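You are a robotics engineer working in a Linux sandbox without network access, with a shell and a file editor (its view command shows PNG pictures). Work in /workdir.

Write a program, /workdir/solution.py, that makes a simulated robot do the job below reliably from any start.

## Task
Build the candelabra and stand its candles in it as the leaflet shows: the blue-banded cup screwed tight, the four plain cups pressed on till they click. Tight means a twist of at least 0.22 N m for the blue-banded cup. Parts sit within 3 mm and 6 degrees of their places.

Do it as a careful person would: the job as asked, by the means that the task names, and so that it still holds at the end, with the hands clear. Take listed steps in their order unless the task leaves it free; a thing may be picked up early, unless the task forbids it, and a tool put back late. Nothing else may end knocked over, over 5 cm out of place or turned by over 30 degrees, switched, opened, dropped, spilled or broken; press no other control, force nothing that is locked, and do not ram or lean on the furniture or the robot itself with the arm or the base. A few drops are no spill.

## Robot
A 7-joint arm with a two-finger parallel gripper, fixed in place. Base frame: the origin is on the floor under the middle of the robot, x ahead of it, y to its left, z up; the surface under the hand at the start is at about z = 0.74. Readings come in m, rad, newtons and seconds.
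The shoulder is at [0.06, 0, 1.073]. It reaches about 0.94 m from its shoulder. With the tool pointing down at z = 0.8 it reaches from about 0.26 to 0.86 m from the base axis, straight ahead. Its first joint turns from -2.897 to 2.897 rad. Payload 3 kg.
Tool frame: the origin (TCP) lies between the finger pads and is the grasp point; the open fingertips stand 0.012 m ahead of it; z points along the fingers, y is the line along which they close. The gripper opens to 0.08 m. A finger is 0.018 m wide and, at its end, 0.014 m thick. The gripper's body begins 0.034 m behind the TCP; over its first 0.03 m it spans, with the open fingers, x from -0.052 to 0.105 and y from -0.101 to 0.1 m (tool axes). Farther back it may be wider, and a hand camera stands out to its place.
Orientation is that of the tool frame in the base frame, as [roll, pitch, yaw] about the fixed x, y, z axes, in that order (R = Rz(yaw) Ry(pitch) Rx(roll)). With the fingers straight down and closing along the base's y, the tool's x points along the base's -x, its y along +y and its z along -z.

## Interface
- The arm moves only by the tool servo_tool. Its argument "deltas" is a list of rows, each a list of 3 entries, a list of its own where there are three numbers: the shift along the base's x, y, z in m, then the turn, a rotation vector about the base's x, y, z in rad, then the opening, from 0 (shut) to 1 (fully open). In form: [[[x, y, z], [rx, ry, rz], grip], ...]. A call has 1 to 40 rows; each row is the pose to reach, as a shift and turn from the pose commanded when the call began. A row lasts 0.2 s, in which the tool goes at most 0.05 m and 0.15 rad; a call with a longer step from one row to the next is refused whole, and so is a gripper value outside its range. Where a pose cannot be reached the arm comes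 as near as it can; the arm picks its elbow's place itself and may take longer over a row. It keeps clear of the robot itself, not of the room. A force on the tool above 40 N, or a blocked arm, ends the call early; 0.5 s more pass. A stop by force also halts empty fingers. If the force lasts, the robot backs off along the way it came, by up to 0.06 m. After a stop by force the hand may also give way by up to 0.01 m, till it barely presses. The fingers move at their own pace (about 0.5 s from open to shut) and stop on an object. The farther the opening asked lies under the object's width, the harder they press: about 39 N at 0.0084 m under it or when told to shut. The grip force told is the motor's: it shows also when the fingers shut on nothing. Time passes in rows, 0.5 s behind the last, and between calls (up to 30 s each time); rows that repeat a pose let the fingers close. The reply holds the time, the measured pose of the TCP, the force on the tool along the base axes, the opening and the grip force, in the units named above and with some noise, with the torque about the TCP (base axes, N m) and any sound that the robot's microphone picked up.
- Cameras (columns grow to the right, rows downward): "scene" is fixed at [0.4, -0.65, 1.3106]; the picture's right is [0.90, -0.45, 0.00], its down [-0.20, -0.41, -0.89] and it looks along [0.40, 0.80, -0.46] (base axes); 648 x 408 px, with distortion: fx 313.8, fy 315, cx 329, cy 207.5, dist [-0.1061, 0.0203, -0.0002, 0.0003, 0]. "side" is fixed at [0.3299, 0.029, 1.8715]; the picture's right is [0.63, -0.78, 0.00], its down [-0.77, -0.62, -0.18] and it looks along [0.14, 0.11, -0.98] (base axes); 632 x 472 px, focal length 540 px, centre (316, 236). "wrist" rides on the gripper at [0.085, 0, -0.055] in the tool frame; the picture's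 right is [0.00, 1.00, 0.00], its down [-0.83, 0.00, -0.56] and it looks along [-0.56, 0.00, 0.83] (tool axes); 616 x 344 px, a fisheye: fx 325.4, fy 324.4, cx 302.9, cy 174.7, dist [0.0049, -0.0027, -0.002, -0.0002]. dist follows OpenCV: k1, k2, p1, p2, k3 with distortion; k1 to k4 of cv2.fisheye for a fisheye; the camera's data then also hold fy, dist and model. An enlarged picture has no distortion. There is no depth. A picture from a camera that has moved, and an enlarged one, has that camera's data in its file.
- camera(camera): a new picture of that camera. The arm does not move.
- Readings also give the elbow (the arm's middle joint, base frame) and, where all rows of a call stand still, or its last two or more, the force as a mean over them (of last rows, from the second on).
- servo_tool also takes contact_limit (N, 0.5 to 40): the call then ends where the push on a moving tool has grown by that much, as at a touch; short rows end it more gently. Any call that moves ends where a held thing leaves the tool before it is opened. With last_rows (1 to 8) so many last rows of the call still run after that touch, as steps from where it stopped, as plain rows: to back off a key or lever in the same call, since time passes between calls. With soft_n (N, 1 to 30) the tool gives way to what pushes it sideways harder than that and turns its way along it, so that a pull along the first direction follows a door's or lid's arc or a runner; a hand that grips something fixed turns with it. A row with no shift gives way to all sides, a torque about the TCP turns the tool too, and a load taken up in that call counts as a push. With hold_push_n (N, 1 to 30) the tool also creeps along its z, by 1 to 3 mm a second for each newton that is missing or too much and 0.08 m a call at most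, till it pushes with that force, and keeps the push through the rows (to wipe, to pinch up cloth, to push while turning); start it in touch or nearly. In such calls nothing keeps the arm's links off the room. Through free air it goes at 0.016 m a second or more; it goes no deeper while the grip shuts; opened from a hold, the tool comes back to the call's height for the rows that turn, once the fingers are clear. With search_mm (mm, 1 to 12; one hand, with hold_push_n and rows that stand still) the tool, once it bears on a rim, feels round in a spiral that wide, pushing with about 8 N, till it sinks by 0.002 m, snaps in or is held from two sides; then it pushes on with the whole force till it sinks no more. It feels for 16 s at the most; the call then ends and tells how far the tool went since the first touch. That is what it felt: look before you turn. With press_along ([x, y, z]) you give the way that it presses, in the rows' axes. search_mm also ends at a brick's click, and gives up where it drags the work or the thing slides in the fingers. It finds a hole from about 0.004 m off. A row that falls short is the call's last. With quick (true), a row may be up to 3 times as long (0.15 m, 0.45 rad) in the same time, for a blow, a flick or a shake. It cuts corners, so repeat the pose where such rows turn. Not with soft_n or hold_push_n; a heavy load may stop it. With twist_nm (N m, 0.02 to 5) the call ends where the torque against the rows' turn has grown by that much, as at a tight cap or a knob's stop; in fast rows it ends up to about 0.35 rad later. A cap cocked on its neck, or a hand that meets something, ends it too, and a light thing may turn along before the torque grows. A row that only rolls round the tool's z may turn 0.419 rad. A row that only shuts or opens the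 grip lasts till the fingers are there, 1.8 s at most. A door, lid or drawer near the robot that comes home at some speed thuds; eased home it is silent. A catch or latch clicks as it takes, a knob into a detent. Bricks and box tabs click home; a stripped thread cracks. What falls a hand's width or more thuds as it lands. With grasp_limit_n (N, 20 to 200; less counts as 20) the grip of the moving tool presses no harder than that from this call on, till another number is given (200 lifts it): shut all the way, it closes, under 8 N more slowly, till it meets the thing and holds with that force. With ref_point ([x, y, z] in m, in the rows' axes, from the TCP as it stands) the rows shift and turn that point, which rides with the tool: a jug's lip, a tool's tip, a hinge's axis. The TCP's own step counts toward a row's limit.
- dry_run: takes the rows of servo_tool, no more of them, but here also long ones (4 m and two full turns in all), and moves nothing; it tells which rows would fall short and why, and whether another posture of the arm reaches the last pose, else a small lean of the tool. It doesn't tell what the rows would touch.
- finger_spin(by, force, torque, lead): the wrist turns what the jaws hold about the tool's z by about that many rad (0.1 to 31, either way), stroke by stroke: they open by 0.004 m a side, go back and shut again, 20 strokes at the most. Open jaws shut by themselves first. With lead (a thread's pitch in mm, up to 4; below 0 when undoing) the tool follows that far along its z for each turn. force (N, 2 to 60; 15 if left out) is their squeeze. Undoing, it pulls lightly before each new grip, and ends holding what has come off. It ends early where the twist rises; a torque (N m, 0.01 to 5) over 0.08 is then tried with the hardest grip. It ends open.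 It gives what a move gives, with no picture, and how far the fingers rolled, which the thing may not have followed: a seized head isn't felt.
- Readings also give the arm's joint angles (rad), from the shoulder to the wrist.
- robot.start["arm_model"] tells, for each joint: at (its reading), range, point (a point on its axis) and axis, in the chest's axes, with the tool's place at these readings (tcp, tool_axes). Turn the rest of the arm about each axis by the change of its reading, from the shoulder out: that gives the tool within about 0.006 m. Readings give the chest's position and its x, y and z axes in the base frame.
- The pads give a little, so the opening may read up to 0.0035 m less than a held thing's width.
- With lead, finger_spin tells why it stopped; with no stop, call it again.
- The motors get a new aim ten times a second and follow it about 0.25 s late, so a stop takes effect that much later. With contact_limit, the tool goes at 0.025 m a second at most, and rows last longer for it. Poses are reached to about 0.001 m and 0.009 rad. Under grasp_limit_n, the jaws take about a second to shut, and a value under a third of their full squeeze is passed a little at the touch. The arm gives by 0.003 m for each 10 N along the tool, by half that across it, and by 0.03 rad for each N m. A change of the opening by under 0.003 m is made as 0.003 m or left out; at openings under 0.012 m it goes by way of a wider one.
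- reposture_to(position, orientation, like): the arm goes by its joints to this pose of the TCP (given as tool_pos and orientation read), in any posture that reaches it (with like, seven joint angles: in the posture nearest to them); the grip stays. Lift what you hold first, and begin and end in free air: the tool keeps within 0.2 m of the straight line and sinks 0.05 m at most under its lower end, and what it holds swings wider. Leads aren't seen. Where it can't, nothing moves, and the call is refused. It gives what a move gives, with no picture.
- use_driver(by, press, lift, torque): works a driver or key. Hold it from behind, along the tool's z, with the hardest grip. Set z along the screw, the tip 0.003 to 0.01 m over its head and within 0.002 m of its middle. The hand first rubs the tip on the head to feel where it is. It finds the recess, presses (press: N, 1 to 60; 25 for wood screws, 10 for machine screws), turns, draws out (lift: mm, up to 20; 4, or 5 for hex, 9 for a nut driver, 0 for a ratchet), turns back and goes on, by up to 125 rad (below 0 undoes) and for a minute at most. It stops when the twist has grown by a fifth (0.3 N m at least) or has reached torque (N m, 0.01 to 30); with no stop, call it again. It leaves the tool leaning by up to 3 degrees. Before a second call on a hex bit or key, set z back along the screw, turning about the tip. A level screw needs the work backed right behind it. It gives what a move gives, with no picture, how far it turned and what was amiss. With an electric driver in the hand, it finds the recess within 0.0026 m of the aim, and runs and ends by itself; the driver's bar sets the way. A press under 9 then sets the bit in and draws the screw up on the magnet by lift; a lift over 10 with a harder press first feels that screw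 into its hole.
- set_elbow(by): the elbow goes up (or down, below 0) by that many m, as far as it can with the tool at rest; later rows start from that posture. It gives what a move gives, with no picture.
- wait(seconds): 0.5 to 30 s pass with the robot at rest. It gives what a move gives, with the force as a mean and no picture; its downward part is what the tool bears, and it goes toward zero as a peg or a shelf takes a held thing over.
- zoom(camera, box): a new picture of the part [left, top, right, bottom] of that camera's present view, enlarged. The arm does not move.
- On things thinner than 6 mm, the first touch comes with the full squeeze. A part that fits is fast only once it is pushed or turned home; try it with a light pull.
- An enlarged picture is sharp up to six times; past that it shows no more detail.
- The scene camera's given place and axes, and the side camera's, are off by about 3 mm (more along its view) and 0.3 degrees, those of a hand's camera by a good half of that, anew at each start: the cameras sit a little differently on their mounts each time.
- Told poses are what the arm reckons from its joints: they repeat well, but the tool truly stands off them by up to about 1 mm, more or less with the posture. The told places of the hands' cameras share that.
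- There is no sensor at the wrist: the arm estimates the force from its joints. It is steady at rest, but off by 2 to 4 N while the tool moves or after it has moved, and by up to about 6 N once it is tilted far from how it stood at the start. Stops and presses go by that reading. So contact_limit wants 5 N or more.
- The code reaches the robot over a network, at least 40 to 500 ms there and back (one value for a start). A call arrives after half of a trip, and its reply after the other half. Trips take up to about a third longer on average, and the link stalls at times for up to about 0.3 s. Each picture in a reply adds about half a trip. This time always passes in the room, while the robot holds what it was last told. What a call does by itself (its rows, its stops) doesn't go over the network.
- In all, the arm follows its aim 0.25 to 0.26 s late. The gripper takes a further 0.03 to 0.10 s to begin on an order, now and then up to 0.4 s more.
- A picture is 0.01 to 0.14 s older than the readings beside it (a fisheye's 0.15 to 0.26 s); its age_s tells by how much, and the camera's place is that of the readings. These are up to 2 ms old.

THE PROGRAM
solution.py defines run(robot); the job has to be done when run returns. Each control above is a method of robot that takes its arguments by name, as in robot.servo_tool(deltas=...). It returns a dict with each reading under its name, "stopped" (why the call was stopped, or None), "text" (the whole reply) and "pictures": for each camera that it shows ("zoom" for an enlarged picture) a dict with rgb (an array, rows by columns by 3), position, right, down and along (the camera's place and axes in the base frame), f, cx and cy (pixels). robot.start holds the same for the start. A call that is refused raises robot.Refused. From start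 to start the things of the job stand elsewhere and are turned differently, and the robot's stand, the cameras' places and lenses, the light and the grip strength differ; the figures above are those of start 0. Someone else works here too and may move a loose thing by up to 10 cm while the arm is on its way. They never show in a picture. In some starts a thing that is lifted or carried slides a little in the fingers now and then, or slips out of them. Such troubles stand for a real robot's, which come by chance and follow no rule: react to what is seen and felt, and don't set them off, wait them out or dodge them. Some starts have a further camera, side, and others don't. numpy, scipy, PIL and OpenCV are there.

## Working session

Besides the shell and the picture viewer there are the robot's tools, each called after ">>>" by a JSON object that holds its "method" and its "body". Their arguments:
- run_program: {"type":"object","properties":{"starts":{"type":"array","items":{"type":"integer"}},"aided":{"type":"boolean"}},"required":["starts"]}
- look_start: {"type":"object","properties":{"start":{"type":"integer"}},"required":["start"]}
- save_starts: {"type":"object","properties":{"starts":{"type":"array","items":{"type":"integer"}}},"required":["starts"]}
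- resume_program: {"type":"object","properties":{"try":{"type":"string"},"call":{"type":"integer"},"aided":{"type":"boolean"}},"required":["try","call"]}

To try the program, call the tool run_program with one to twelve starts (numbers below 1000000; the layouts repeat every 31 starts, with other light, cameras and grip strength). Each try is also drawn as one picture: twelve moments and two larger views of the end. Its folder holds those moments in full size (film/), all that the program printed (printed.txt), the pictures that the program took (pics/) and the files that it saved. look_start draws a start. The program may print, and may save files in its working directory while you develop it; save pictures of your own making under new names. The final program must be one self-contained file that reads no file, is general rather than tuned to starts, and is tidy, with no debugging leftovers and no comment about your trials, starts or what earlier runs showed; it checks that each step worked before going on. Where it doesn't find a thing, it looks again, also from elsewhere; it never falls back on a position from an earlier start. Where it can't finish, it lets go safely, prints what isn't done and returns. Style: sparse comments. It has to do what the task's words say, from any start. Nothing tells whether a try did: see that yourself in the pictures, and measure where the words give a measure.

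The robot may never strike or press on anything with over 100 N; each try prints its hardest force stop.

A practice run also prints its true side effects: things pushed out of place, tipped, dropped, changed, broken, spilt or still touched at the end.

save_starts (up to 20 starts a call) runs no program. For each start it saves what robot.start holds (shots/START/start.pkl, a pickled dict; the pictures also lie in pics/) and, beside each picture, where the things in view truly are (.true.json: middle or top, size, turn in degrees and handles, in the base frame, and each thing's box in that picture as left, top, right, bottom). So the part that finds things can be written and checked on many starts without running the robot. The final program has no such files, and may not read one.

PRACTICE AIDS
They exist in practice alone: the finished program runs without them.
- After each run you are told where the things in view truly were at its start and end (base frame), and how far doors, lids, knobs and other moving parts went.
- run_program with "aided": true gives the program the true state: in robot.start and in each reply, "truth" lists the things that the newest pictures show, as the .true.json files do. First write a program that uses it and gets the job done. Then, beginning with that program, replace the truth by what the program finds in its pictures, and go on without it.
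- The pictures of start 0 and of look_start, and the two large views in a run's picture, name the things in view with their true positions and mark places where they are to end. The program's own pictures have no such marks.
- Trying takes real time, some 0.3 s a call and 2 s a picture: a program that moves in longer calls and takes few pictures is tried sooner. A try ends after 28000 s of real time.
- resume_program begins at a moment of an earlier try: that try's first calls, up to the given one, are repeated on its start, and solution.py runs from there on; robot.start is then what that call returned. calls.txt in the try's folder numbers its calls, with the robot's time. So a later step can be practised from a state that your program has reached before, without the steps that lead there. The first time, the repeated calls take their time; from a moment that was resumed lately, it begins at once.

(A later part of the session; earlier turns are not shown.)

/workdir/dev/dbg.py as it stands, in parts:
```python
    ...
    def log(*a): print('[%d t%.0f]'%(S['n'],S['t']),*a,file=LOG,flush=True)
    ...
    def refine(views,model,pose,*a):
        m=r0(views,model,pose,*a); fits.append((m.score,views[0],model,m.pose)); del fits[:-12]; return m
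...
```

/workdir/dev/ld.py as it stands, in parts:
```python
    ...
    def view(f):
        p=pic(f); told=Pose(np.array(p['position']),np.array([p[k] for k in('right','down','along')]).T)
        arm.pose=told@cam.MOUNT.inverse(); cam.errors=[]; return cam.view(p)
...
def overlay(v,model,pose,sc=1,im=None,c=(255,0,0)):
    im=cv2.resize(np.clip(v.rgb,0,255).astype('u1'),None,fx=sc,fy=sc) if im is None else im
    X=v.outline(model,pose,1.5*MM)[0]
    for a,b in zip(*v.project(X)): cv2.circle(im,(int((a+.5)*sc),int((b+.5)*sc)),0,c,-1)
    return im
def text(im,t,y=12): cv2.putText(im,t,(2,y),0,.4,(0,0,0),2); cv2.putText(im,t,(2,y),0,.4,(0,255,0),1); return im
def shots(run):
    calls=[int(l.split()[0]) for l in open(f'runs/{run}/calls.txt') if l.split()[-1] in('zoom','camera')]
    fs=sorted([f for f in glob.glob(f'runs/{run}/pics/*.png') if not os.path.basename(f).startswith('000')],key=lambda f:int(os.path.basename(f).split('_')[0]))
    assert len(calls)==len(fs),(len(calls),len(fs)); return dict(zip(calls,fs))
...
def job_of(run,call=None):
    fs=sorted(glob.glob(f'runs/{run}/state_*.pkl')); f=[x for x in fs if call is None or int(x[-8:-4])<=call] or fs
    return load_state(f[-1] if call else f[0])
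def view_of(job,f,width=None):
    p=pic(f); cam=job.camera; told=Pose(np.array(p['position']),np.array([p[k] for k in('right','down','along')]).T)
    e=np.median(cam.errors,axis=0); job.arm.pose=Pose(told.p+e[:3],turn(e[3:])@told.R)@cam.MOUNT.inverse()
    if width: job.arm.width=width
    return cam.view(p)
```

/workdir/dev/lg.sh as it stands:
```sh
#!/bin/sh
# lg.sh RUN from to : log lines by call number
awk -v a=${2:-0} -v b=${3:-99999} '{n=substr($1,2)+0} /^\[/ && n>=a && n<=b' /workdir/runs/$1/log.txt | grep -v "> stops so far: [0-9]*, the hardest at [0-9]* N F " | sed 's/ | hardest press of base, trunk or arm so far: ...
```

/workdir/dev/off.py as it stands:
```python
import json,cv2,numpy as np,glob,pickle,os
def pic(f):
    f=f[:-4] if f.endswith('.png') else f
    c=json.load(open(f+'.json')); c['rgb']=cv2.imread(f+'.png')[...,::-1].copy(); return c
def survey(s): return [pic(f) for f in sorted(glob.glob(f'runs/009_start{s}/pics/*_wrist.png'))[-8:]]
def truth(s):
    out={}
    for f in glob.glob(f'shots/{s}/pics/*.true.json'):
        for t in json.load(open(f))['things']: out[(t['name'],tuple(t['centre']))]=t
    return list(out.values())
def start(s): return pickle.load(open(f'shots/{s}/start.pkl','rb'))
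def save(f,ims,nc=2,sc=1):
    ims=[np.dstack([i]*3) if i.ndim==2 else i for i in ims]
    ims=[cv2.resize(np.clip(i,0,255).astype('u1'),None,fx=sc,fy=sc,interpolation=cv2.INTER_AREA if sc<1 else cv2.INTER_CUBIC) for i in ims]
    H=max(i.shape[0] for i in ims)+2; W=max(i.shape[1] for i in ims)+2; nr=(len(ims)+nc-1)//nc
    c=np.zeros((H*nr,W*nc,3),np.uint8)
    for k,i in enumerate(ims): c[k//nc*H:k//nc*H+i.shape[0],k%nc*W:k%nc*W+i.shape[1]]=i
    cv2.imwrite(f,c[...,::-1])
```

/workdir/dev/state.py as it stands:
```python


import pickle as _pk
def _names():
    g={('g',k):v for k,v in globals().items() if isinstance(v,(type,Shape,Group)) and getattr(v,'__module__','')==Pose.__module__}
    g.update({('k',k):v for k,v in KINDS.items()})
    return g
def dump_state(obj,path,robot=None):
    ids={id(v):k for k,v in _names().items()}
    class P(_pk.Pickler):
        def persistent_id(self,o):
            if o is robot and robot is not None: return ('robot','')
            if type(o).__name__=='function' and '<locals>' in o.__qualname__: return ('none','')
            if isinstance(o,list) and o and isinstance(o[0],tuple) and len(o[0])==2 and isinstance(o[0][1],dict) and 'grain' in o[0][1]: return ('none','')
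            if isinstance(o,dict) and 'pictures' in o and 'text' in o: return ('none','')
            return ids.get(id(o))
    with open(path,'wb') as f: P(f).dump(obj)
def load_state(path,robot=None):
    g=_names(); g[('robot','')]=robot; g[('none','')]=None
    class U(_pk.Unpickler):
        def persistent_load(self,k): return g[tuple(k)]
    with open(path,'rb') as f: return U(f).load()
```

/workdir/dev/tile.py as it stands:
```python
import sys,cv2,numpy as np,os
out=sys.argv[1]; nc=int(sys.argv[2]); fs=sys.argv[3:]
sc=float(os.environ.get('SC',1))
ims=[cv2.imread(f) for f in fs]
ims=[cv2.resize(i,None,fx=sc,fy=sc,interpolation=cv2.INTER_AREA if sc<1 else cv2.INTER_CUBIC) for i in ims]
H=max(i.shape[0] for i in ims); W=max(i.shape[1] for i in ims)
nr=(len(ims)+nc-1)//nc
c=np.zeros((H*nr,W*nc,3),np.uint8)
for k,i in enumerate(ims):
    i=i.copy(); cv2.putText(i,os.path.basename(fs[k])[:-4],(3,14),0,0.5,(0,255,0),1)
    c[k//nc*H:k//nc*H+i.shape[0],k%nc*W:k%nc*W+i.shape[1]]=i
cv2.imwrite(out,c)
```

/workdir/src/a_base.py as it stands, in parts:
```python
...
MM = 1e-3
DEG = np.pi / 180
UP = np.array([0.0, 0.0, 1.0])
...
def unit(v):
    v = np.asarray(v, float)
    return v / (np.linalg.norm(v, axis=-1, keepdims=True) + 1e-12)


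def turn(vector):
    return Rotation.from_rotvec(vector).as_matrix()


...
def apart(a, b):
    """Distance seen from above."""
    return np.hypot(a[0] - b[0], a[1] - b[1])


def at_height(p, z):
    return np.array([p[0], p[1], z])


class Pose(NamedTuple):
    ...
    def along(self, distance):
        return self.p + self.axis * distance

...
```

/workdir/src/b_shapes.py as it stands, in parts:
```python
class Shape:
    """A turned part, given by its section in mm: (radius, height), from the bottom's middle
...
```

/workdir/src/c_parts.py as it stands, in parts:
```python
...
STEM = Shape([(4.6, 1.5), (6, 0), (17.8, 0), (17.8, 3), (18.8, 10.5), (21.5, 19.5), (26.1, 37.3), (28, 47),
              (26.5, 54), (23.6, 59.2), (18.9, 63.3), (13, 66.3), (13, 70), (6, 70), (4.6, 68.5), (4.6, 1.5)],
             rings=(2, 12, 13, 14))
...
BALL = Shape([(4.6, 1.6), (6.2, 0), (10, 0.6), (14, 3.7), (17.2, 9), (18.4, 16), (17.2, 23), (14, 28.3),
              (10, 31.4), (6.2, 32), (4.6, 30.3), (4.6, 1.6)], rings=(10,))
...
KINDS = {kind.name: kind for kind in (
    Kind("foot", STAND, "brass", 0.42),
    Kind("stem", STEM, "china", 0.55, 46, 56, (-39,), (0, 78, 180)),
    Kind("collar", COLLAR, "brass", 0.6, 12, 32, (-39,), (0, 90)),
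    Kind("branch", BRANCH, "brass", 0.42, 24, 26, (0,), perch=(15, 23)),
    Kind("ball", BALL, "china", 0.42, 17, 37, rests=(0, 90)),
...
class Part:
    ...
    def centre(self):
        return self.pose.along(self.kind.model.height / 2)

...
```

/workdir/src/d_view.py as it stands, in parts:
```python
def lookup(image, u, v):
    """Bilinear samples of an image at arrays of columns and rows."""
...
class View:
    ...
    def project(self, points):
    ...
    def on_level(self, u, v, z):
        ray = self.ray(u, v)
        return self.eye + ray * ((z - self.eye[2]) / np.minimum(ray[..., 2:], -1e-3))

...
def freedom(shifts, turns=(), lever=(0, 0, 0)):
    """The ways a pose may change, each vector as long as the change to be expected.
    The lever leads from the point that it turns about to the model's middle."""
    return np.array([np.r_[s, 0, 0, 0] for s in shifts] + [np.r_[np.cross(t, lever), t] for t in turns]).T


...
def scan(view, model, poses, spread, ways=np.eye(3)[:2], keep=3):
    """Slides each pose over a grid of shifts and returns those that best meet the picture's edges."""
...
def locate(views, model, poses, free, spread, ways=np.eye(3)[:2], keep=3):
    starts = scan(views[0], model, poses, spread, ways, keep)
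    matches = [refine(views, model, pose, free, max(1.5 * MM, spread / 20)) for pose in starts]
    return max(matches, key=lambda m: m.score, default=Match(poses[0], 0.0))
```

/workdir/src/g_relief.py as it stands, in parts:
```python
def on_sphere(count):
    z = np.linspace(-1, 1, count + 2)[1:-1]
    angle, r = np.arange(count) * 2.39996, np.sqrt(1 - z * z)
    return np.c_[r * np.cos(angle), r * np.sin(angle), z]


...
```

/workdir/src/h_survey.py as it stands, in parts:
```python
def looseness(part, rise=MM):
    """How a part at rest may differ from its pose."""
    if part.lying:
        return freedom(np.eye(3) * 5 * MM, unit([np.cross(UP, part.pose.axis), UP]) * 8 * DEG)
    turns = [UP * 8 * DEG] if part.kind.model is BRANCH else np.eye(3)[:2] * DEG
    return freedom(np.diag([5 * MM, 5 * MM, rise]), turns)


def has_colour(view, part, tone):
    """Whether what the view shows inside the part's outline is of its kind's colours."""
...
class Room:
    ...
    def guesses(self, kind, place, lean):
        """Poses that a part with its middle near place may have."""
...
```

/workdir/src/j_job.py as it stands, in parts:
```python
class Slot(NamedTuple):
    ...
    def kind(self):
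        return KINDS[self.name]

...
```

```bash
cd /workdir && W=250 dev/lg.sh 030_start3 350 1420 | grep  "sight ball\|GRASP\|RELEASE\|done" | head -50; cd runs/030_start3/fits; ls | head -40 | tr '\n' ' '; cd /workdir; python dev/tile.py pics/t.png 4 runs/030_start3/fits/{0207_sight,0218_find_again,0282_sight,0289_review,0296_sight,0303_review,0310_sight,0316_review}.jpg
```

```text
[355 t774] RELEASE (525.7 152.0 20.3) f-19 t-4 part (524.0 152.5 3.2) lean 0.0@37 w36.3 q [ 0.3  0.5 -0.   2.4  0.1  0.4  0.5]
[448 t931] sight ball 0.53 (524.1 153.4 0.5) lean 0.1@-77 [0.1 0.8 0.1]
[451 t939] GRASP ball (523.7 152.7 20.3) f120 t-0 w36.4 43N q [ 0.3  0.5  0.   2.4 -0.   0.3 -1.8]
[493 t1015] RELEASE (523.9 151.4 21.8) f82 t34 part (524.0 151.9 3.5) lean 0.2@-131 w36.3 q [ 0.1  0.5  0.2  2.3  1.4  0.5 -2.6]
[622 t1240] sight ball 0.56 (538.4 153.5 1.1) lean 0.2@-61 [-1.9  0.6  0.3]
[625 t1249] GRASP ball (538.1 153.6 20.9) f120 t0 w34.8 43N q [ 0.3  0.5  0.   2.3 -0.   0.3 -1.8]
[667 t1326] RELEASE (523.7 152.5 22.6) f161 t33 part (524.4 152.2 3.2) lean 0.9@59 w34.7 q [ 0.1  0.6  0.2  2.   0.2  1.  -2.8]
[775 t1505] sight ball 0.49 (524.8 149.4 0.4) lean 0.0@-134 [ 0.4 -2.9 -0. ]
[778 t1513] GRASP ball (525.0 149.4 20.4) f120 t-0 w36.3 43N q [ 0.3  0.5  0.   2.4 -0.   0.3 -1.8]
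[820 t1590] RELEASE (524.7 152.0 21.9) f161 t33 part (524.5 152.1 3.4) lean 1.4@41 w36.0 q [ 0.1  0.6  0.2  2.   0.2  1.  -2.8]
[926 t1770] sight ball 0.45 (529.3 153.0 0.6) lean 0.1@112 [4.8 0.8 0.2]
[929 t1778] GRASP ball (529.3 153.1 21.4) f45 t0 w36.2 43N q [ 0.3  0.5 -0.   2.4  0.   0.3 -0.5]
[971 t1859] RELEASE (524.5 153.0 24.2) f57 t-18 part (524.0 151.7 4.7) lean 0.0@-12 w35.7 q [ 0.3  0.5  0.   2.2 -0.3  0.7 -0.3]
[1088 t2063] sight ball 0.58 (517.6 148.0 0.6) lean 0.1@-109 [-6.4 -3.7  0.2]
[1091 t2071] GRASP ball (517.2 147.6 19.9) f120 t-0 w34.7 43N q [ 0.3  0.5  0.   2.4 -0.   0.2 -1.8]
[1133 t2148] RELEASE (524.9 151.1 21.0) f120 t24 part (524.4 151.7 1.7) lean 0.0@101 w34.5 q [ 0.1  0.5  0.2  2.3  0.6  0.6 -2.4]
[1236 t2327] sight ball 0.59 (525.4 150.5 0.6) lean 0.0@113 [ 1.  -1.3  0.1]
[1239 t2335] GRASP ball (526.1 150.3 20.4) f-30 t0 w36.2 43N q [ 0.4  0.5 -0.1  2.4  0.1  0.3  0.8]
[1281 t2414] RELEASE (525.9 151.4 20.4) f-21 t-19 part (523.1 152.3 2.7) lean 0.0@-36 w36.2 q [0.3 0.5 0.  2.2 0.3 0.7 0.4]
[1387 t2593] sight ball 0.89 (526.5 144.9 0.5) lean 0.1@-129 [ 3.2 -7.3  0.1]
[1390 t2601] GRASP ball (527.1 144.7 20.4) f-30 t-0 w35.2 43N q [ 0.4  0.5 -0.1  2.4  0.1  0.3  0.7]
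[1398 t2620] RELEASE (451.0 397.2 162.4) f-24 t-2 part (450.9 397.0 142.7) lean 0.2@88 w35.2 q [0.7 0.3 0.1 2.2 0.  0.7 1.2]
[1402 t2626] sight ball 0.78 (450.7 397.6 143.0) lean 0.8@-164 [0.1 0.6 0.5]
[1402 t2626] == done fit ball in the middle  real 1370 cpu 353
[1408 t2644] GRASP pan (191.9 458.3 31.9) f-0 t0 w53.7 43N q [ 1.1  0.4  0.2  2.4 -0.2  0.3  1.5]
[1416 t2661] RELEASE (450.3 397.6 186.0) f0 t0 part (450.7 397.5 174.2) lean 0.0@61 w53.6 q [ 0.7  0.2  0.1  2.2 -0.   0.7  0.8]
[1420 t2668] == done fit pan in the middle  real 1391 cpu 359
0168_map.png 0176_sight.jpg 0183_review.jpg 0190_sight.jpg 0197_review.jpg 0207_sight.jpg 0218_find_again.jpg 0223_sight.jpg 0229_review.jpg 0230_find_seat.jpg 0242_sight.jpg 0245_sight.jpg 0251_review.jpg 0252_find_seat.jpg 0261_sight.jpg 0264_sight.jpg 0270_review.jpg 0271_find_seat.jpg 0279_sight.jpg 0282_sight.jpg 0289_review.jpg 0296_sight.jpg 0303_review.jpg 0310_sight.jpg 0316_review.jpg 0317_find_seat.jpg 0322_review.jpg 0323_find_seat.jpg 0328_review.jpg 0329_find_seat.jpg 0334_review.jpg 0335_find_seat.jpg 0340_review.jpg 0341_find_seat.jpg 0346_review.jpg 0347_find_seat.jpg 0361_follow_foot.jpg 0443_map.png 0448_sight.jpg 0454_review.jpg 
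```

View /workdir/pics/t.png

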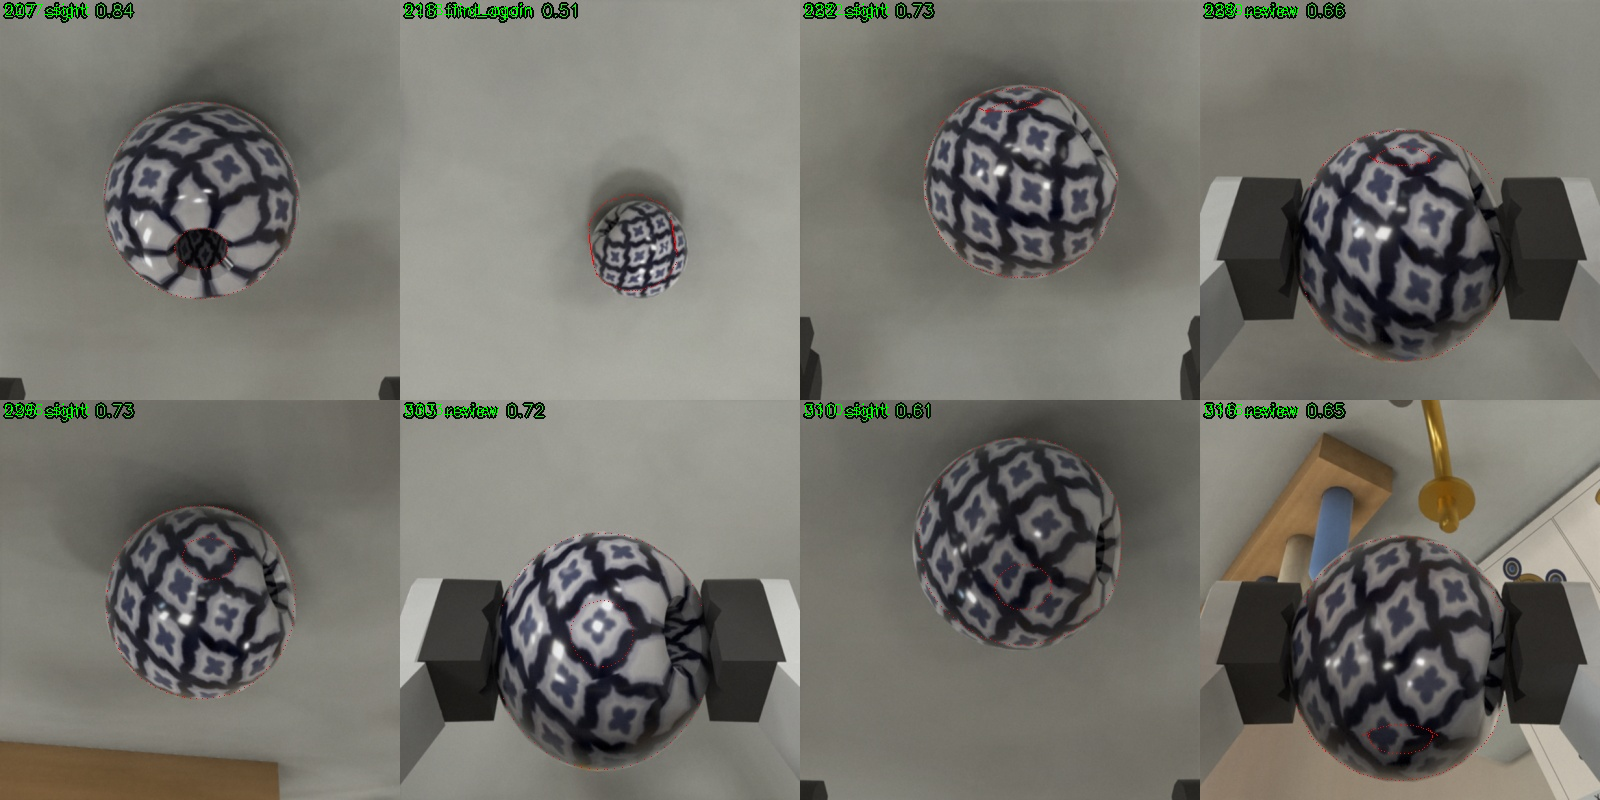

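```bash
cd /workdir && fs=""; for r in 029_start0 029_start2 030_start1 030_start4 030_start5; do n=$(grep "sight ball" runs/$r/log.txt | head -1 | sed 's/\[\([0-9]*\) .*/\1/'); fs="$fs runs/$r/fits/$(printf %04d $n)_sight.jpg"; done; SC=0.75 python dev/tile.py pics/t.png 6 $fs runs/030_start3/fits/{0448,0622,0775,0926,1088,1236,1387}_sight.jpg; cat src/d_view.py src/b_shapes.py
```

```text
def lookup(image, u, v):
    """Bilinear samples of an image at arrays of columns and rows."""
    shape = np.shape(u)
    count = int(np.prod(shape))
    flat = [np.resize(np.asarray(a, np.float32).ravel(), (count // 1024 + 1, 1024)) for a in (u, v)]
    out = cv2.remap(image, *flat, cv2.INTER_LINEAR, borderMode=cv2.BORDER_REPLICATE)
    return out.reshape(-1, *image.shape[2:])[:count].reshape(shape + image.shape[2:])


class View:
    """A picture with its camera. hidden(points) tells which points the hand covers."""

    def __init__(self, picture, camera, hidden=None):
        self.rgb = np.asarray(picture["rgb"])[..., :3].astype(np.float32)
        self.camera, self.eye, self.hidden = camera, camera.p, hidden
        self.f, self.fy = picture["f"], picture.get("fy") or picture["f"]
        self.centre = picture["cx"] - 0.5, picture["cy"] - 0.5
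        self.fisheye = picture["dist"] if picture.get("model") == "fisheye" else None
        logs = np.log(cv2.GaussianBlur(self.rgb, (0, 0), 0.8) + 8)
        r, g, b = logs.transpose(2, 0, 1)
        self.tones = np.dstack([r - g, g - b, g])
        self.contrast = np.dstack([2 * (r - g), 1.5 * (g - b), (r + g + b) / 3])

    def bent(self, angle):
        return angle * np.polyval([*self.fisheye[::-1], 1], angle ** 2)

    def project(self, points):
        d = self.camera.local(points)
        if self.fisheye is None:
            scale = 1 / np.maximum(d[..., 2], 1e-6)
        else:
            off = np.hypot(d[..., 0], d[..., 1]) + 1e-12
            scale = self.bent(np.arctan2(off, d[..., 2])) / off
        return self.centre[0] + self.f * scale * d[..., 0], self.centre[1] + self.fy * scale * d[..., 1]

    def ray(self, u, v):
        x, y = (u - self.centre[0]) / self.f, (v - self.centre[1]) / self.fy
        z = np.ones_like(x)
        if self.fisheye is not None:
            off = np.hypot(x, y) + 1e-12
            z = off / np.tan(off * off / self.bent(off))
        return unit(np.stack([x, y, z], -1)) @ self.camera.R.T

    def on_level(self, u, v, z):
        ray = self.ray(u, v)
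        return self.eye + ray * ((z - self.eye[2]) / np.minimum(ray[..., 2:], -1e-3))

    def inside(self, u, v, margin=2):
        rows, cols = self.rgb.shape[:2]
        return (u >= margin) & (u <= cols - 1 - margin) & (v >= margin) & (v <= rows - 1 - margin)

    def shows(self, points):
        seen = self.inside(*self.project(points), margin=4)
        return seen & ~self.hidden(points) if self.hidden else seen

    def pixel(self, point):
        """The size of a pixel at that point."""
        return np.linalg.norm(point - self.eye) / self.f

    def outline(self, model, pose, step):
        """The model's visible edge points, with the directions along and across the edges."""
        X, T = model.edges(pose.local(self.eye), step)
        X, T = pose.point(X), T @ pose.R.T
        seen = self.shows(X)
        ray = unit(X[seen] - self.eye)
        across = unit(np.cross(T[seen], ray))
        return X[seen], np.cross(ray, across), across

    def crossings(self, X, along, across, reach):
        """Offsets and strengths of the edges that run like the model's within reach of its points."""
        pixel = max(self.pixel(X.mean(0)), 0.08 * MM)
        count = int(reach / pixel) + 4
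        s = np.arange(-count, count + 1) * pixel
        side = np.array([-2.0, 0.0, 2.0]) * pixel
        strip = X[:, None, None] + across[:, None, None] * s[:, None, None] + along[:, None, None] * side[:, None]
        tones = lookup(self.contrast, *self.project(strip))
        mean = tones.mean(2)
        rise = np.linalg.norm(mean[:, 2:] - mean[:, :-2], axis=-1)
        slant = np.linalg.norm(tones[:, 1:-1, 2] - tones[:, 1:-1, 0], axis=-1) / 2
        a, b, c = rise[:, :-2], rise[:, 1:-1], rise[:, 2:]
        peak = (b >= a) & (b > c) & (slant[:, 1:-1] < 0.5 * b)
        offset = s[2:-2] + pixel * np.clip(0.5 * (a - c) / np.minimum(a - 2 * b + c, -1e-9), -0.5, 0.5)
        floor = 0.012 + np.percentile(rise, 30, axis=1, keepdims=True)
        over = np.maximum(b - floor, 0)
        return offset, peak * over / (over + 0.04)


class Match(NamedTuple):
    pose: Pose
    score: float


def freedom(shifts, turns=(), lever=(0, 0, 0)):
    """The ways a pose may change, each vector as long as the change to be expected.
    The lever leads from the point that it turns about to the model's middle."""
    return np.array([np.r_[s, 0, 0, 0] for s in shifts] + [np.r_[np.cross(t, lever), t] for t in turns]).T


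def refine(views, model, pose, free, reach=2 * MM):
    """Draws the model onto the pictures' edges. The score is the share of its outline that is there."""
    pivot, moved, score = model.height / 2, np.zeros(free.shape[1]), 0.0
    for span in (reach, reach / 2, 0.6 * MM):
        centre = pose.along(pivot)
        slopes, offsets, strengths, grains = [], [], [], []
        for view in views:
            X, along, across = view.outline(model, pose, max(1.2 * MM, 3 * view.pixel(centre)))
            if len(X) < 8:
                continue
            offset, strength = view.crossings(X, along, across, 1.5 * span + view.pixel(centre))
            best = np.argsort(-strength, axis=1)[:, :6]
            offsets.append(np.take_along_axis(offset, best, 1))
            strengths.append(np.take_along_axis(strength, best, 1))
            slopes.append(np.c_[across, np.cross(X - centre, across)] @ free)
            grains.append(np.full(len(X), max(0.22 * MM, 0.7 * view.pixel(centre))))
        if not slopes:
            return Match(pose, 0.0)
        J, offset, strength, grain = np.vstack(slopes), np.vstack(offsets), np.vstack(strengths), np.hstack(grains)
        change, index = np.zeros(free.shape[1]), np.arange(len(J))
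        for width in np.geomspace(span, span / 3, 8):
            width = np.maximum(width, grain)
            pull = strength * np.exp(-0.5 * ((offset - (J @ change)[:, None]) / width[:, None]) ** 2)
            pick = pull.argmax(1)
            weight = pull[index, pick] / (4 * width) ** 2
            change = np.linalg.solve(J.T @ (J * weight[:, None]) + np.eye(len(change)),
                                     J.T @ (weight * offset[index, pick]) - moved)
        moved += change
        step = free @ change
        pose = pose.turned(step[3:], centre).shifted(step[:3])
        near = np.abs(offset - (J @ change)[:, None]) < 1.6 * grain[:, None]
        score = np.minimum(1, 2 * (strength * near).max(1)).mean()
    return Match(pose, score)


def scan(view, model, poses, spread, ways=np.eye(3)[:2], keep=3):
    """Slides each pose over a grid of shifts and returns those that best meet the picture's edges."""
    centre = poses[0].along(model.height / 2)
    pitch = max(spread / 22, 0.8 * MM, view.pixel(centre))
    smooth = cv2.GaussianBlur(view.contrast, (0, 0), max(0.5, 0.55 * pitch / view.pixel(centre)))
    gx, gy = (cv2.Sobel(smooth, -1, *d) * (pitch / view.pixel(centre) / 4) for d in ((1, 0), (0, 1)))
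    xx, yy, xy = (gx * gx).sum(2), (gy * gy).sum(2), (gx * gy).sum(2)
    size = np.hypot(xx - yy, 2 * xy) + 1e-9
    weight = np.sqrt(size) / (np.sqrt(size) + 0.08) / size
    field = np.dstack([(xx - yy) * weight, 2 * xy * weight])
    ticks = np.arange(-round(spread / pitch), round(spread / pitch) + 1) * pitch
    shifts = np.stack(np.meshgrid(ticks, ticks), -1) @ np.asarray(ways)
    found = []
    for pose in poses:
        X, _, across = view.outline(model, pose, max(3 * MM, 2 * pitch))
        if len(X) < 8:
            continue
        u, v = view.project(X)
        u2, v2 = view.project(X + across * MM)
        angle = 2 * np.arctan2(v2 - v, u2 - u)
        U, V = view.project(X + shifts[:, :, None])
        agree = (lookup(field, U, V) * np.c_[np.cos(angle), np.sin(angle)]).sum(-1)
        score = (np.maximum(agree, 0) * view.inside(U, V)).mean(-1)
        for i, j in zip(*np.nonzero(score == ndimage.maximum_filter(score, 5))):
            found.append(Match(pose.shifted(shifts[i, j]), score[i, j]))
    return [match.pose for match in sorted(found, key=lambda m: -m.score)[:keep]]


def locate(views, model, poses, free, spread, ways=np.eye(3)[:2], keep=3):
    starts = scan(views[0], model, poses, spread, ways, keep)
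    matches = [refine(views, model, pose, free, max(1.5 * MM, spread / 20)) for pose in starts]
    return max(matches, key=lambda m: m.score, default=Match(poses[0], 0.0))


class Shape:
    """A turned part, given by its section in mm: (radius, height), from the bottom's middle
    outward, up, and inward again. The corners listed in rings show as edges from any side."""

    def __init__(self, section, rings=(), seen=(0, np.inf)):
        self.section = np.array(section, float) * MM
        self.rings = self.section[list(rings)]
        self.seen = np.array(seen) * MM
        self.radius, self.height = self.section.max(0)
        solid = np.zeros((int(self.height / MM * 4) + 9, int(self.radius / MM * 4) + 9), np.uint8)
        cv2.fillPoly(solid, [np.round(self.section / MM * 4 + 4).astype(np.int32)], 1)
        solid[:, :4] = solid[:, 4:5]
        self.solid = cv2.erode(solid, np.ones((3, 3))) > 0
        points, normals = [], []
        for a, b in zip(self.section[:-1], self.section[1:]):
            count = max(2, int(np.linalg.norm(b - a) / (0.8 * MM)))
            points += list(np.linspace(a, b, count))
            normals += [unit([b[1] - a[1], a[0] - b[0]])] * count
        self.points, self.normals = np.array(points), np.array(normals)

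    def edges(self, eye, step):
        """Points and directions of the edges that show from eye, all in the part's frame."""
        far, facing = np.hypot(*eye[:2]) + 1e-9, heading(eye)
        (r, h), (nr, nh) = self.points.T, self.normals.T
        angles = np.arange(0, 2 * np.pi, min(step / self.radius, 0.3))
        front = nr[:, None] * (far * np.cos(angles) - r[:, None]) + (nh * (eye[2] - h))[:, None] > 0
        i, j = np.nonzero(front[1:] != front[:-1])
        corner = np.abs(r[i + 1] - r[i]) + np.abs(h[i + 1] - h[i]) < 1e-9
        circles = [np.c_[r[i], h[i], angles[j]][corner]]
        for ring in self.rings:
            circles.append(np.c_[np.tile(ring, (len(angles), 1)), angles])
        cr, ch, ca = np.unique(np.vstack(circles), axis=0).T
        every = np.maximum(1, np.sqrt(self.radius / np.maximum(cr, MM))).astype(int)
        keep = (np.round(ca / angles[1]) % every == 0) & (cr > MM)
        cr, ch, ca = cr[keep], ch[keep], ca[keep] + facing
        X = np.c_[cr * np.cos(ca), cr * np.sin(ca), ch]
        T = np.c_[-np.sin(ca), np.cos(ca), 0 * ca]
        cosine = (r - nh * (eye[2] - h) / np.where(nr == 0, 1e-9, nr)) / far
        flank = np.nonzero(np.abs(cosine) < 1)[0]
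        if len(flank):
            shown = 0.8 * MM * np.hypot(far, 1e-9) / np.linalg.norm(eye - [0, 0, self.height / 2])
            flank = flank[::max(1, int(step / max(shown, 0.2 * MM)))]
            a = facing + np.r_[1, -1][:, None] * np.arccos(cosine[flank])
            a, k = a.ravel(), np.tile(flank, 2)
            X = np.vstack([X, np.c_[r[k] * np.cos(a), r[k] * np.sin(a), h[k]]])
            T = np.vstack([T, np.c_[-nh[k] * np.cos(a), -nh[k] * np.sin(a), nr[k]]])
        ray = unit(eye - X)
        walk = np.arange(0.8 * MM, np.hypot(2 * self.radius, self.height), 0.8 * MM)
        Q = X[:, None] + ray[:, None] * walk[:, None]
        rows = np.clip(Q[..., 2] / MM * 4 + 4.5, 0, self.solid.shape[0] - 1).astype(int)
        cols = np.clip(np.hypot(Q[..., 0], Q[..., 1]) / MM * 4 + 4.5, 0, self.solid.shape[1] - 1).astype(int)
        keep = ~self.solid[rows, cols].any(1) & (np.abs((T * ray).sum(1)) < 0.995)
        keep &= (X[:, 2] >= self.seen[0]) & (X[:, 2] <= self.seen[1])
        return X[keep], T[keep]

    @cached_property
    def surface(self):
        angles = np.arange(0, 2 * np.pi, 1.4 * MM / self.radius)
        r, h = self.points.T[:, :, None]
        return np.stack([r * np.cos(angles), r * np.sin(angles), h + 0 * angles], -1).reshape(-1, 3)


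class Group:
    """Several turned parts with parallel axes, each with its place in mm."""

    def __init__(self, *members):
        self.members = [(shape, np.array(place, float) * MM) for shape, place in members]
        self.radius = max(shape.radius + np.hypot(*place[:2]) for shape, place in self.members)
        self.height = max(shape.height + place[2] for shape, place in self.members)
        self.surface = np.vstack([shape.surface + place for shape, place in self.members])

    def edges(self, eye, step):
        found = [(shape.edges(eye - place, step), place) for shape, place in self.members]
        return np.vstack([X + place for (X, _), place in found]), np.vstack([T for (_, T), _ in found])
```

View /workdir/pics/t.png

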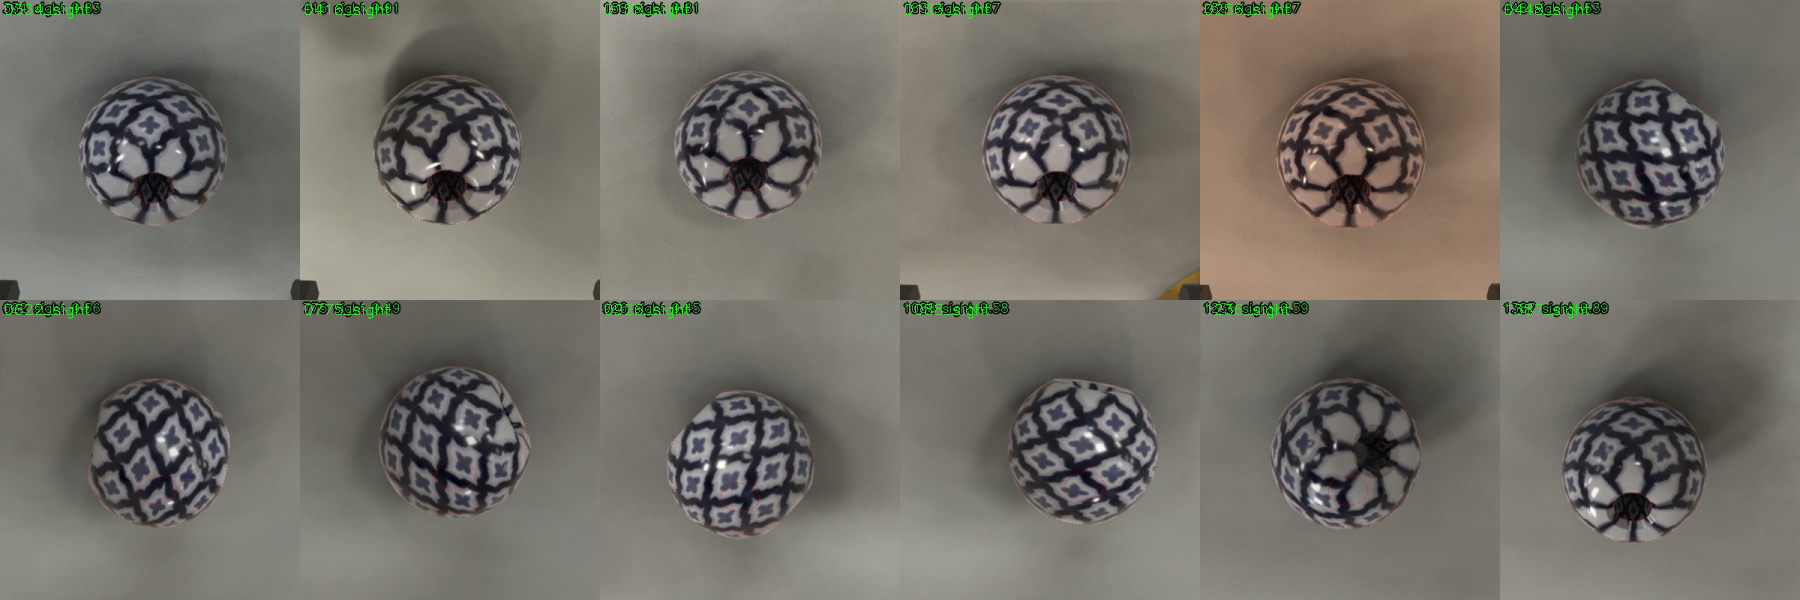

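```bash
cd /workdir && cat > dev/t11.py <<'E'
exec(open('dev/ld.py').read())
import re
GLOBE=Shape([(18.4*np.sin(a),16-18.4*np.cos(a)) for a in np.linspace(0,np.pi,25)])
def bore(view, centre):
    axes, spots, toward = on_sphere(4000)[2000:], on_sphere(1000), unit(view.eye - centre)
    spots = spots[spots @ toward > 0.4]
    twins = spots @ turn(axes * 2 * np.pi / 7)
    light = lookup(view.tones, *view.project(centre + spots * BALL.radius))[:, 2]
    middle, scatter = np.median(light), light.std()
    here, there = (np.tanh((lookup(view.tones[..., 2].copy(), *view.project(centre + d * BALL.radius)) - middle) / scatter) for d in (spots, twins))
    weight = (twins @ toward > 0.4) * (np.abs(axes @ spots.T) < 0.95)
    sc=(here * there * weight).sum(1) / np.sqrt((here**2*weight).sum(1)*(there**2*weight).sum(1))
    i=sc.argmax()
    return axes[i],sc[i],sc[np.abs(axes@axes[i])<.95].max()
ims=[]
for run in ['030_start3','029_start0','029_start2','030_start1','030_start4','030_start5']:
    job=job_of(run); sh=shots(run)
    for l in open(f'runs/{run}/log.txt'):
        m=re.match(r'\[(\d+) .*sight ball \S+ \((\S+) (\S+) (\S+)\) lean (\S+)@(\S+)',l)
        if not m: continue
        n,x,y,z,le,hd=map(float,m.groups()); v=view_of(job,sh[n],.08)
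        c=np.array([x,y,z+740])*MM+turn(UP*hd*DEG)@turn([0,le*DEG,0])@UP*.016
        if z<50: c[2]=job.room.table+.017
        t=time.time()
        mm=locate([v],GLOBE,[Pose(c-UP*.016)],freedom(np.diag([5,5,1])*MM),8*MM); c=mm.pose.along(.016)
        a,s1,s2=bore(v,c)
        R=Rotation.align_vectors([a],[UP])[0].as_matrix(); pose=Pose(c-a*.016,R)
        im=overlay(v,BALL,pose,240/v.rgb.shape[0]); im=cv2.resize(im,(240,240))
        ims.append(text(im,'%d g%.2f lean%.0f %.2f/%.2f %.1fs'%(n,mm.score,pose.lean/DEG,s1,s2,time.time()-t)))
save('pics/t.png',ims,7)
E
sed -i 's/self.radius, self.height = self.section.max(0)/self.radius, self.height = self.section.max(0)/' src/b_shapes.py; sed -i 's/GLOBE=Shape.*/GLOBE=Shape([(18.4*np.sin(a),18.4-18.4*np.cos(a)) for a in np.linspace(0,np.pi,25)])/; s/\[Pose(c-UP\*.016)\]/[Pose(c-UP*.0184)]/; s/c=mm.pose.along(.016)/c=mm.pose.along(.0184)/' dev/t11.py; python dev/t11.py
```

```text
(no output)
```

View /workdir/pics/t.png

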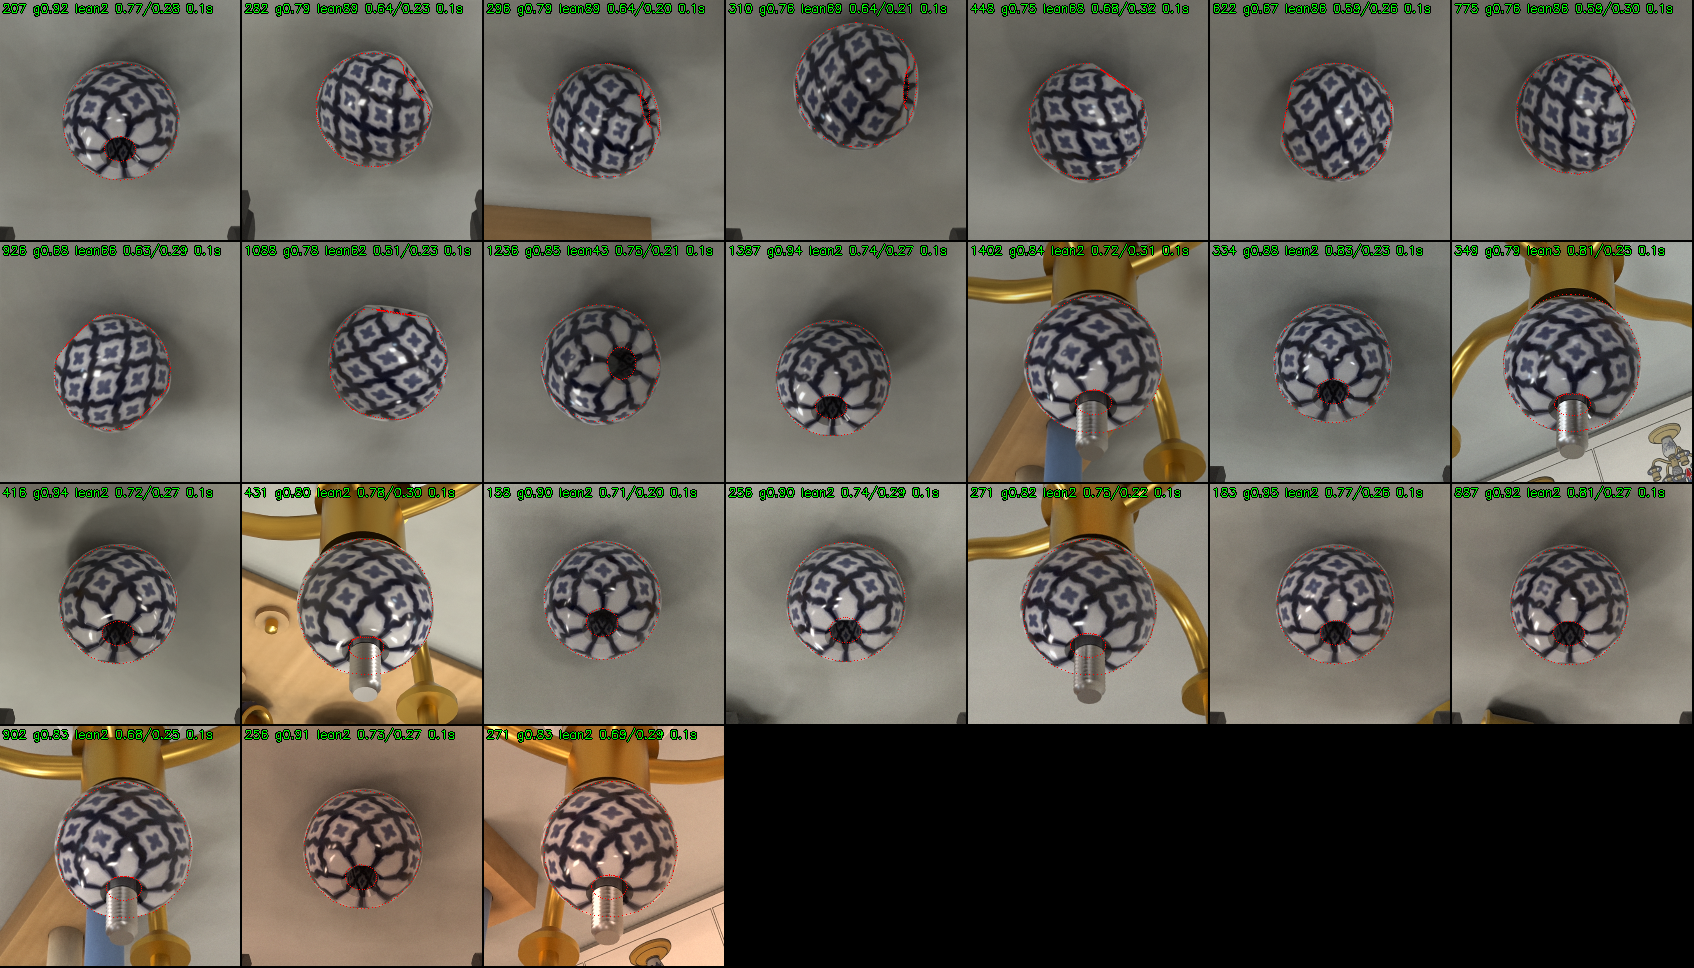

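```bash
cd /workdir && W=230 dev/lg.sh 030_start4 948 1060 | head -30; echo; W=230 dev/lg.sh 030_start5 0 600 | grep "SURVEY\|PRINT\|follow\|done get"; for s in 1 3 4 5; do echo $s; grep -c TWISTED runs/030_start$s/log.txt; grep -c "hub off" runs/030_start$s/log.txt; grep -h "leant\|hardest press.* [1-9][0-9]* N" runs/030_start$s/log.txt | tail -1; done; grep -h "hub off" runs/030_start*/log.txt | head -20; ls runs/030_start5/fits/*map*; python dev/tile.py pics/t.png 4 runs/030_start4/fits/095[0-9]* runs/030_start5/fits/*map*
```

```text
[948 t2007] sight branch 0.43 (579.9 353.6 111.0) lean 0.1@126 [ 0.4  0.1 -0.5]
[948 t2007] == done fit blue-banded cup in the middle  real 1031 cpu 258
[951 t2016] sight pan 1.00 (359.0 473.1 19.7) lean 0.3@-147 [-0.5 -0.2  0.9]
[954 t2025] shut w52.6
[954 t2025] GRASP pan (359.0 473.2 31.0) f30 t-0 w52.6 26N q [ 0.6  0.6  0.3  2.1 -0.4  0.5  0.8]
[958 t2034] review failed; best 0.47
[958 t2034] find_seat failed; best 0.47
[958 t2034] PRINT pan on arm 1: the pan does not show in the fingers as it should
[958 t2034] RECOVER (1,) w52.0 (608.5 449.3 198.5) f39 t-0
[963 t2050] RELEASE (672.3 88.4 14.0) f38 t-0 part (672.3 88.4 2.5) lean 0.2@-71 w52.0 q [-0.   0.7  0.2  1.9 -0.2  0.5 -0.4]
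[969 t2061] follow_foot 0.5226948 [0. 0. 0.]
[1036 t2161] SURVEY table 0.7398 {'pan': 4, 'plain cup': 4, 'blue candle': 4, 'cream candle': 1} cpu 274
[1039 t2173] sight pan 0.99 (272.8 448.7 19.7) lean 0.3@147 [-0.7 -0.5  0.7]
[1042 t2181] shut w54.5
[1042 t2181] GRASP pan (273.1 448.9 31.2) f-30 t0 w54.5 25N q [ 1.   0.5  0.1  2.4 -0.2  0.3  1.8]
[1046 t2190] review 0.88 d [ 0.4  0.1 -0.4] turn [-0.6  0.7 -0. ] w54.5
[1047 t2190] seat 0.94 (596.1 439.7 131.8) lean 0.0@0 [-0.8 -0.3  0. ]
[1048 t2193] lower from (596.0 439.3 152.2) lean 0.0@-117
[1051 t2200] lowered True -0.1 (596.3 439.9 131.7) lean 0.0@-117 F [0.8 1.  1.3]
[1051 t2200] RELEASE (596.4 439.6 142.8) f-65 t0 part (596.3 439.9 131.7) lean 0.0@-117 w54.5 q [ 0.7  0.7  0.   1.6 -0.   0.9  1.8]
[1055 t2207] sight pan 0.97 (596.5 439.5 131.7) lean 0.1@39 [ 0.3 -0.2 -0.1]
[1055 t2207] == done fit pan on arm 1  real 1119 cpu 280
[1058 t2216] sight pan 0.98 (333.9 386.8 19.6) lean 0.3@128 [-1.1 -1.3  0.7]

[147 t235] SURVEY table 0.7395 {'foot': 1, 'pan': 4, 'stem': 2, 'blue-banded cup': 1, 'branch': 1, 'ball': 1, 'plain cup': 4, 'collar': 1, 'blue candle': 4, 'cream candle': 1} cpu 75
[152 t247] == done get_ready table 739.2 real 197 cpu 76
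[372 t834] PRINT pan on arm 4: no pan was found
[377 t841] follow_foot 0.4793177 [0. 0. 0.]
[444 t918] SURVEY table 0.7392 {'plain cup': 4, 'blue candle': 4, 'cream candle': 1} cpu 140
[455 t945] PRINT pan on arm 4: no pan was found
[460 t952] follow_foot 0.5152763 [0. 0. 0.]
[548 t1072] SURVEY table 0.7392 {'pan': 1, 'plain cup': 4, 'blue candle': 4, 'cream candle': 1} cpu 160
1
3
0
3
10
0
4
5
0
5
4
0
runs/030_start5/fits/0147_map.png
runs/030_start5/fits/0444_map.png
runs/030_start5/fits/0548_map.png
```

View /workdir/pics/t.png

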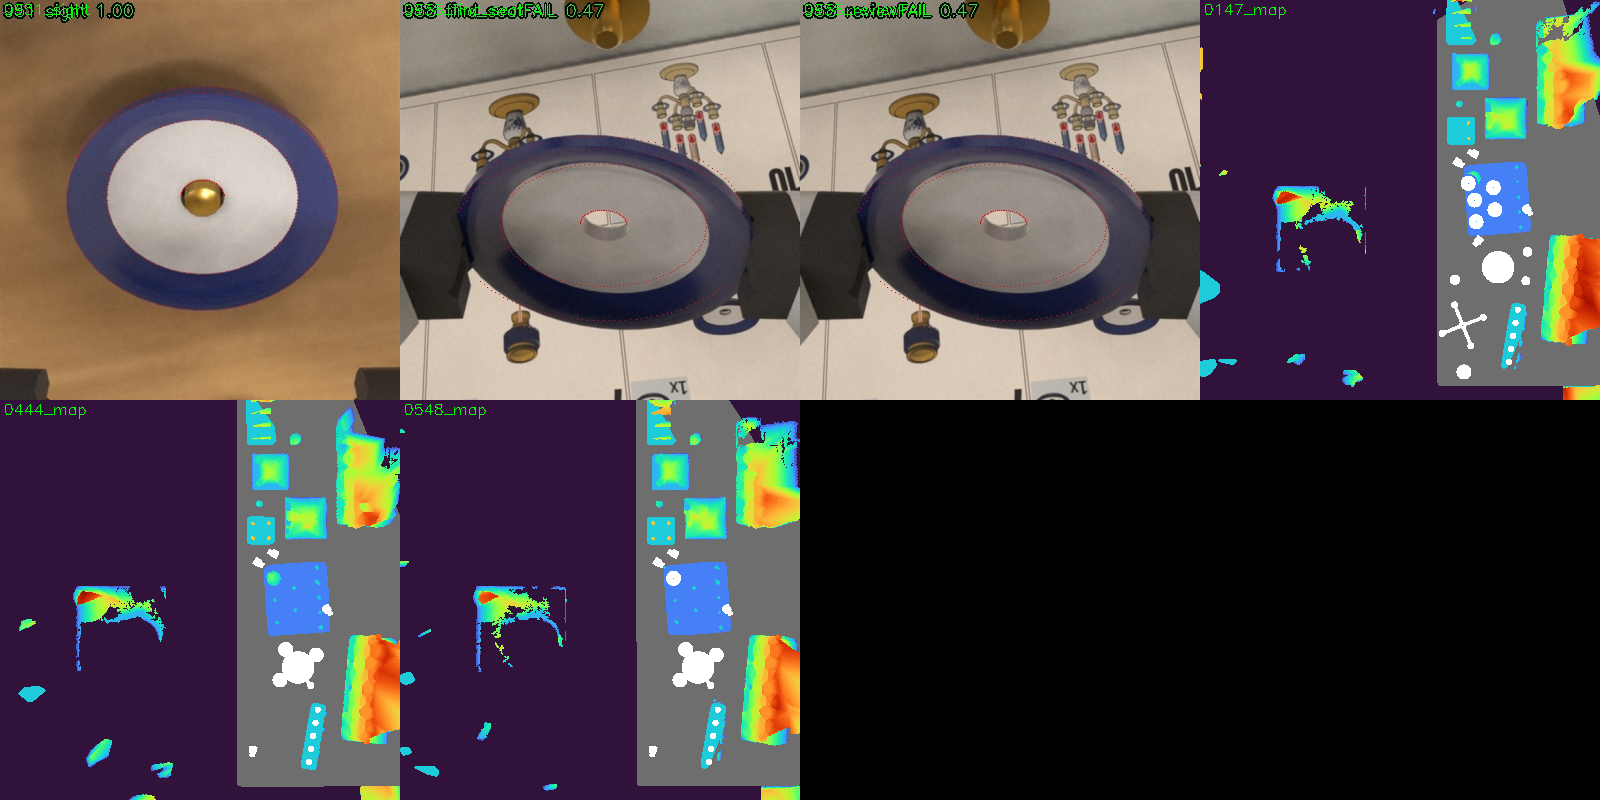

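```bash
cd /workdir && cat > dev/t12.py <<'E'
exec(open('dev/ld.py').read())
run='030_start5'; job=job_of(run); sh=shots(run); room=job.room
for p in room.loose:
    if p.kind.name in('stem','pan'): print(p.kind.name,p.centre,p.pose.lean/DEG)
ph=[p for p in room.loose if p.kind.name=='stem' and p.centre[1]>0][0]
ims=[]
for n,f in sh.items():
    if 'zoom' not in f or n<10 or (n>150 and not(380<n<445 or 460<n<549)): continue
    v=view_of(job,f,.08); r,c=v.rgb.shape[:2]; place=v.on_level(np.array(c/2.),np.array(r/2.),room.table+.03)
    if apart(place,ph.centre)<.045:
        out=[]
        for k in('stem','pan'):
            for lean in KINDS[k].rests:
                for s in scan(v,KINDS[k].model,room.guesses(KINDS[k],at_height(place,0),lean),.018)[:2]:
                    m=refine([v],KINDS[k].model,s,looseness(Part(KINDS[k],s),3*MM)); out.append((round(m.score,2),k,lean,has_colour(v,Part(KINDS[k],m.pose),room.plan.tone),m.pose))
        out.sort(key=lambda x:-x[0]); print(n,place,[o[:4] for o in out[:5]])
        ims.append(text(overlay(v,KINDS[out[0][1]].model,out[0][4],400/r),str(n)))
        ims.append(text(overlay(v,STEM,ph.pose,400/r),str(n)))
save('pics/t.png',ims,4)
E
python dev/t12.py
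```

```text
pan [0.6  0.07 0.76] 0.3580182279855973
pan [0.6  0.16 0.76] 0.34556444350113724
stem [0.57 0.22 0.78] 179.54936178323064
pan [0.67 0.21 0.76] 0.3257312840845192
pan [0.68 0.12 0.76] 0.3664199424500976
stem [ 0.55 -0.53  0.77] 0.798362308304431
81 [0.59 0.24 0.77] [(np.float32(0.93), 'pan', 0, np.False_), (np.float32(0.58), 'stem', 180, np.True_), (np.float32(0.47), 'stem', 78, np.True_), (np.float32(0.45), 'pan', 180, np.False_), (np.float32(0.33), 'stem', 78, np.True_)]
444 [0.59 0.24 0.77] [(np.float32(0.97), 'pan', 0, np.False_), (np.float32(0.58), 'pan', 180, np.False_), (np.float32(0.33), 'stem', 180, np.True_), (np.float32(0.32), 'stem', 78, np.True_), (np.float32(0.29), 'pan', 180, np.False_)]
527 [0.59 0.24 0.77] [(np.float32(0.93), 'pan', 0, np.True_), (np.float32(0.57), 'stem', 180, np.True_), (np.float32(0.37), 'pan', 180, np.True_), (np.float32(0.3), 'stem', 78, np.True_), (np.float32(0.3), 'stem', 180, np.True_)]
```

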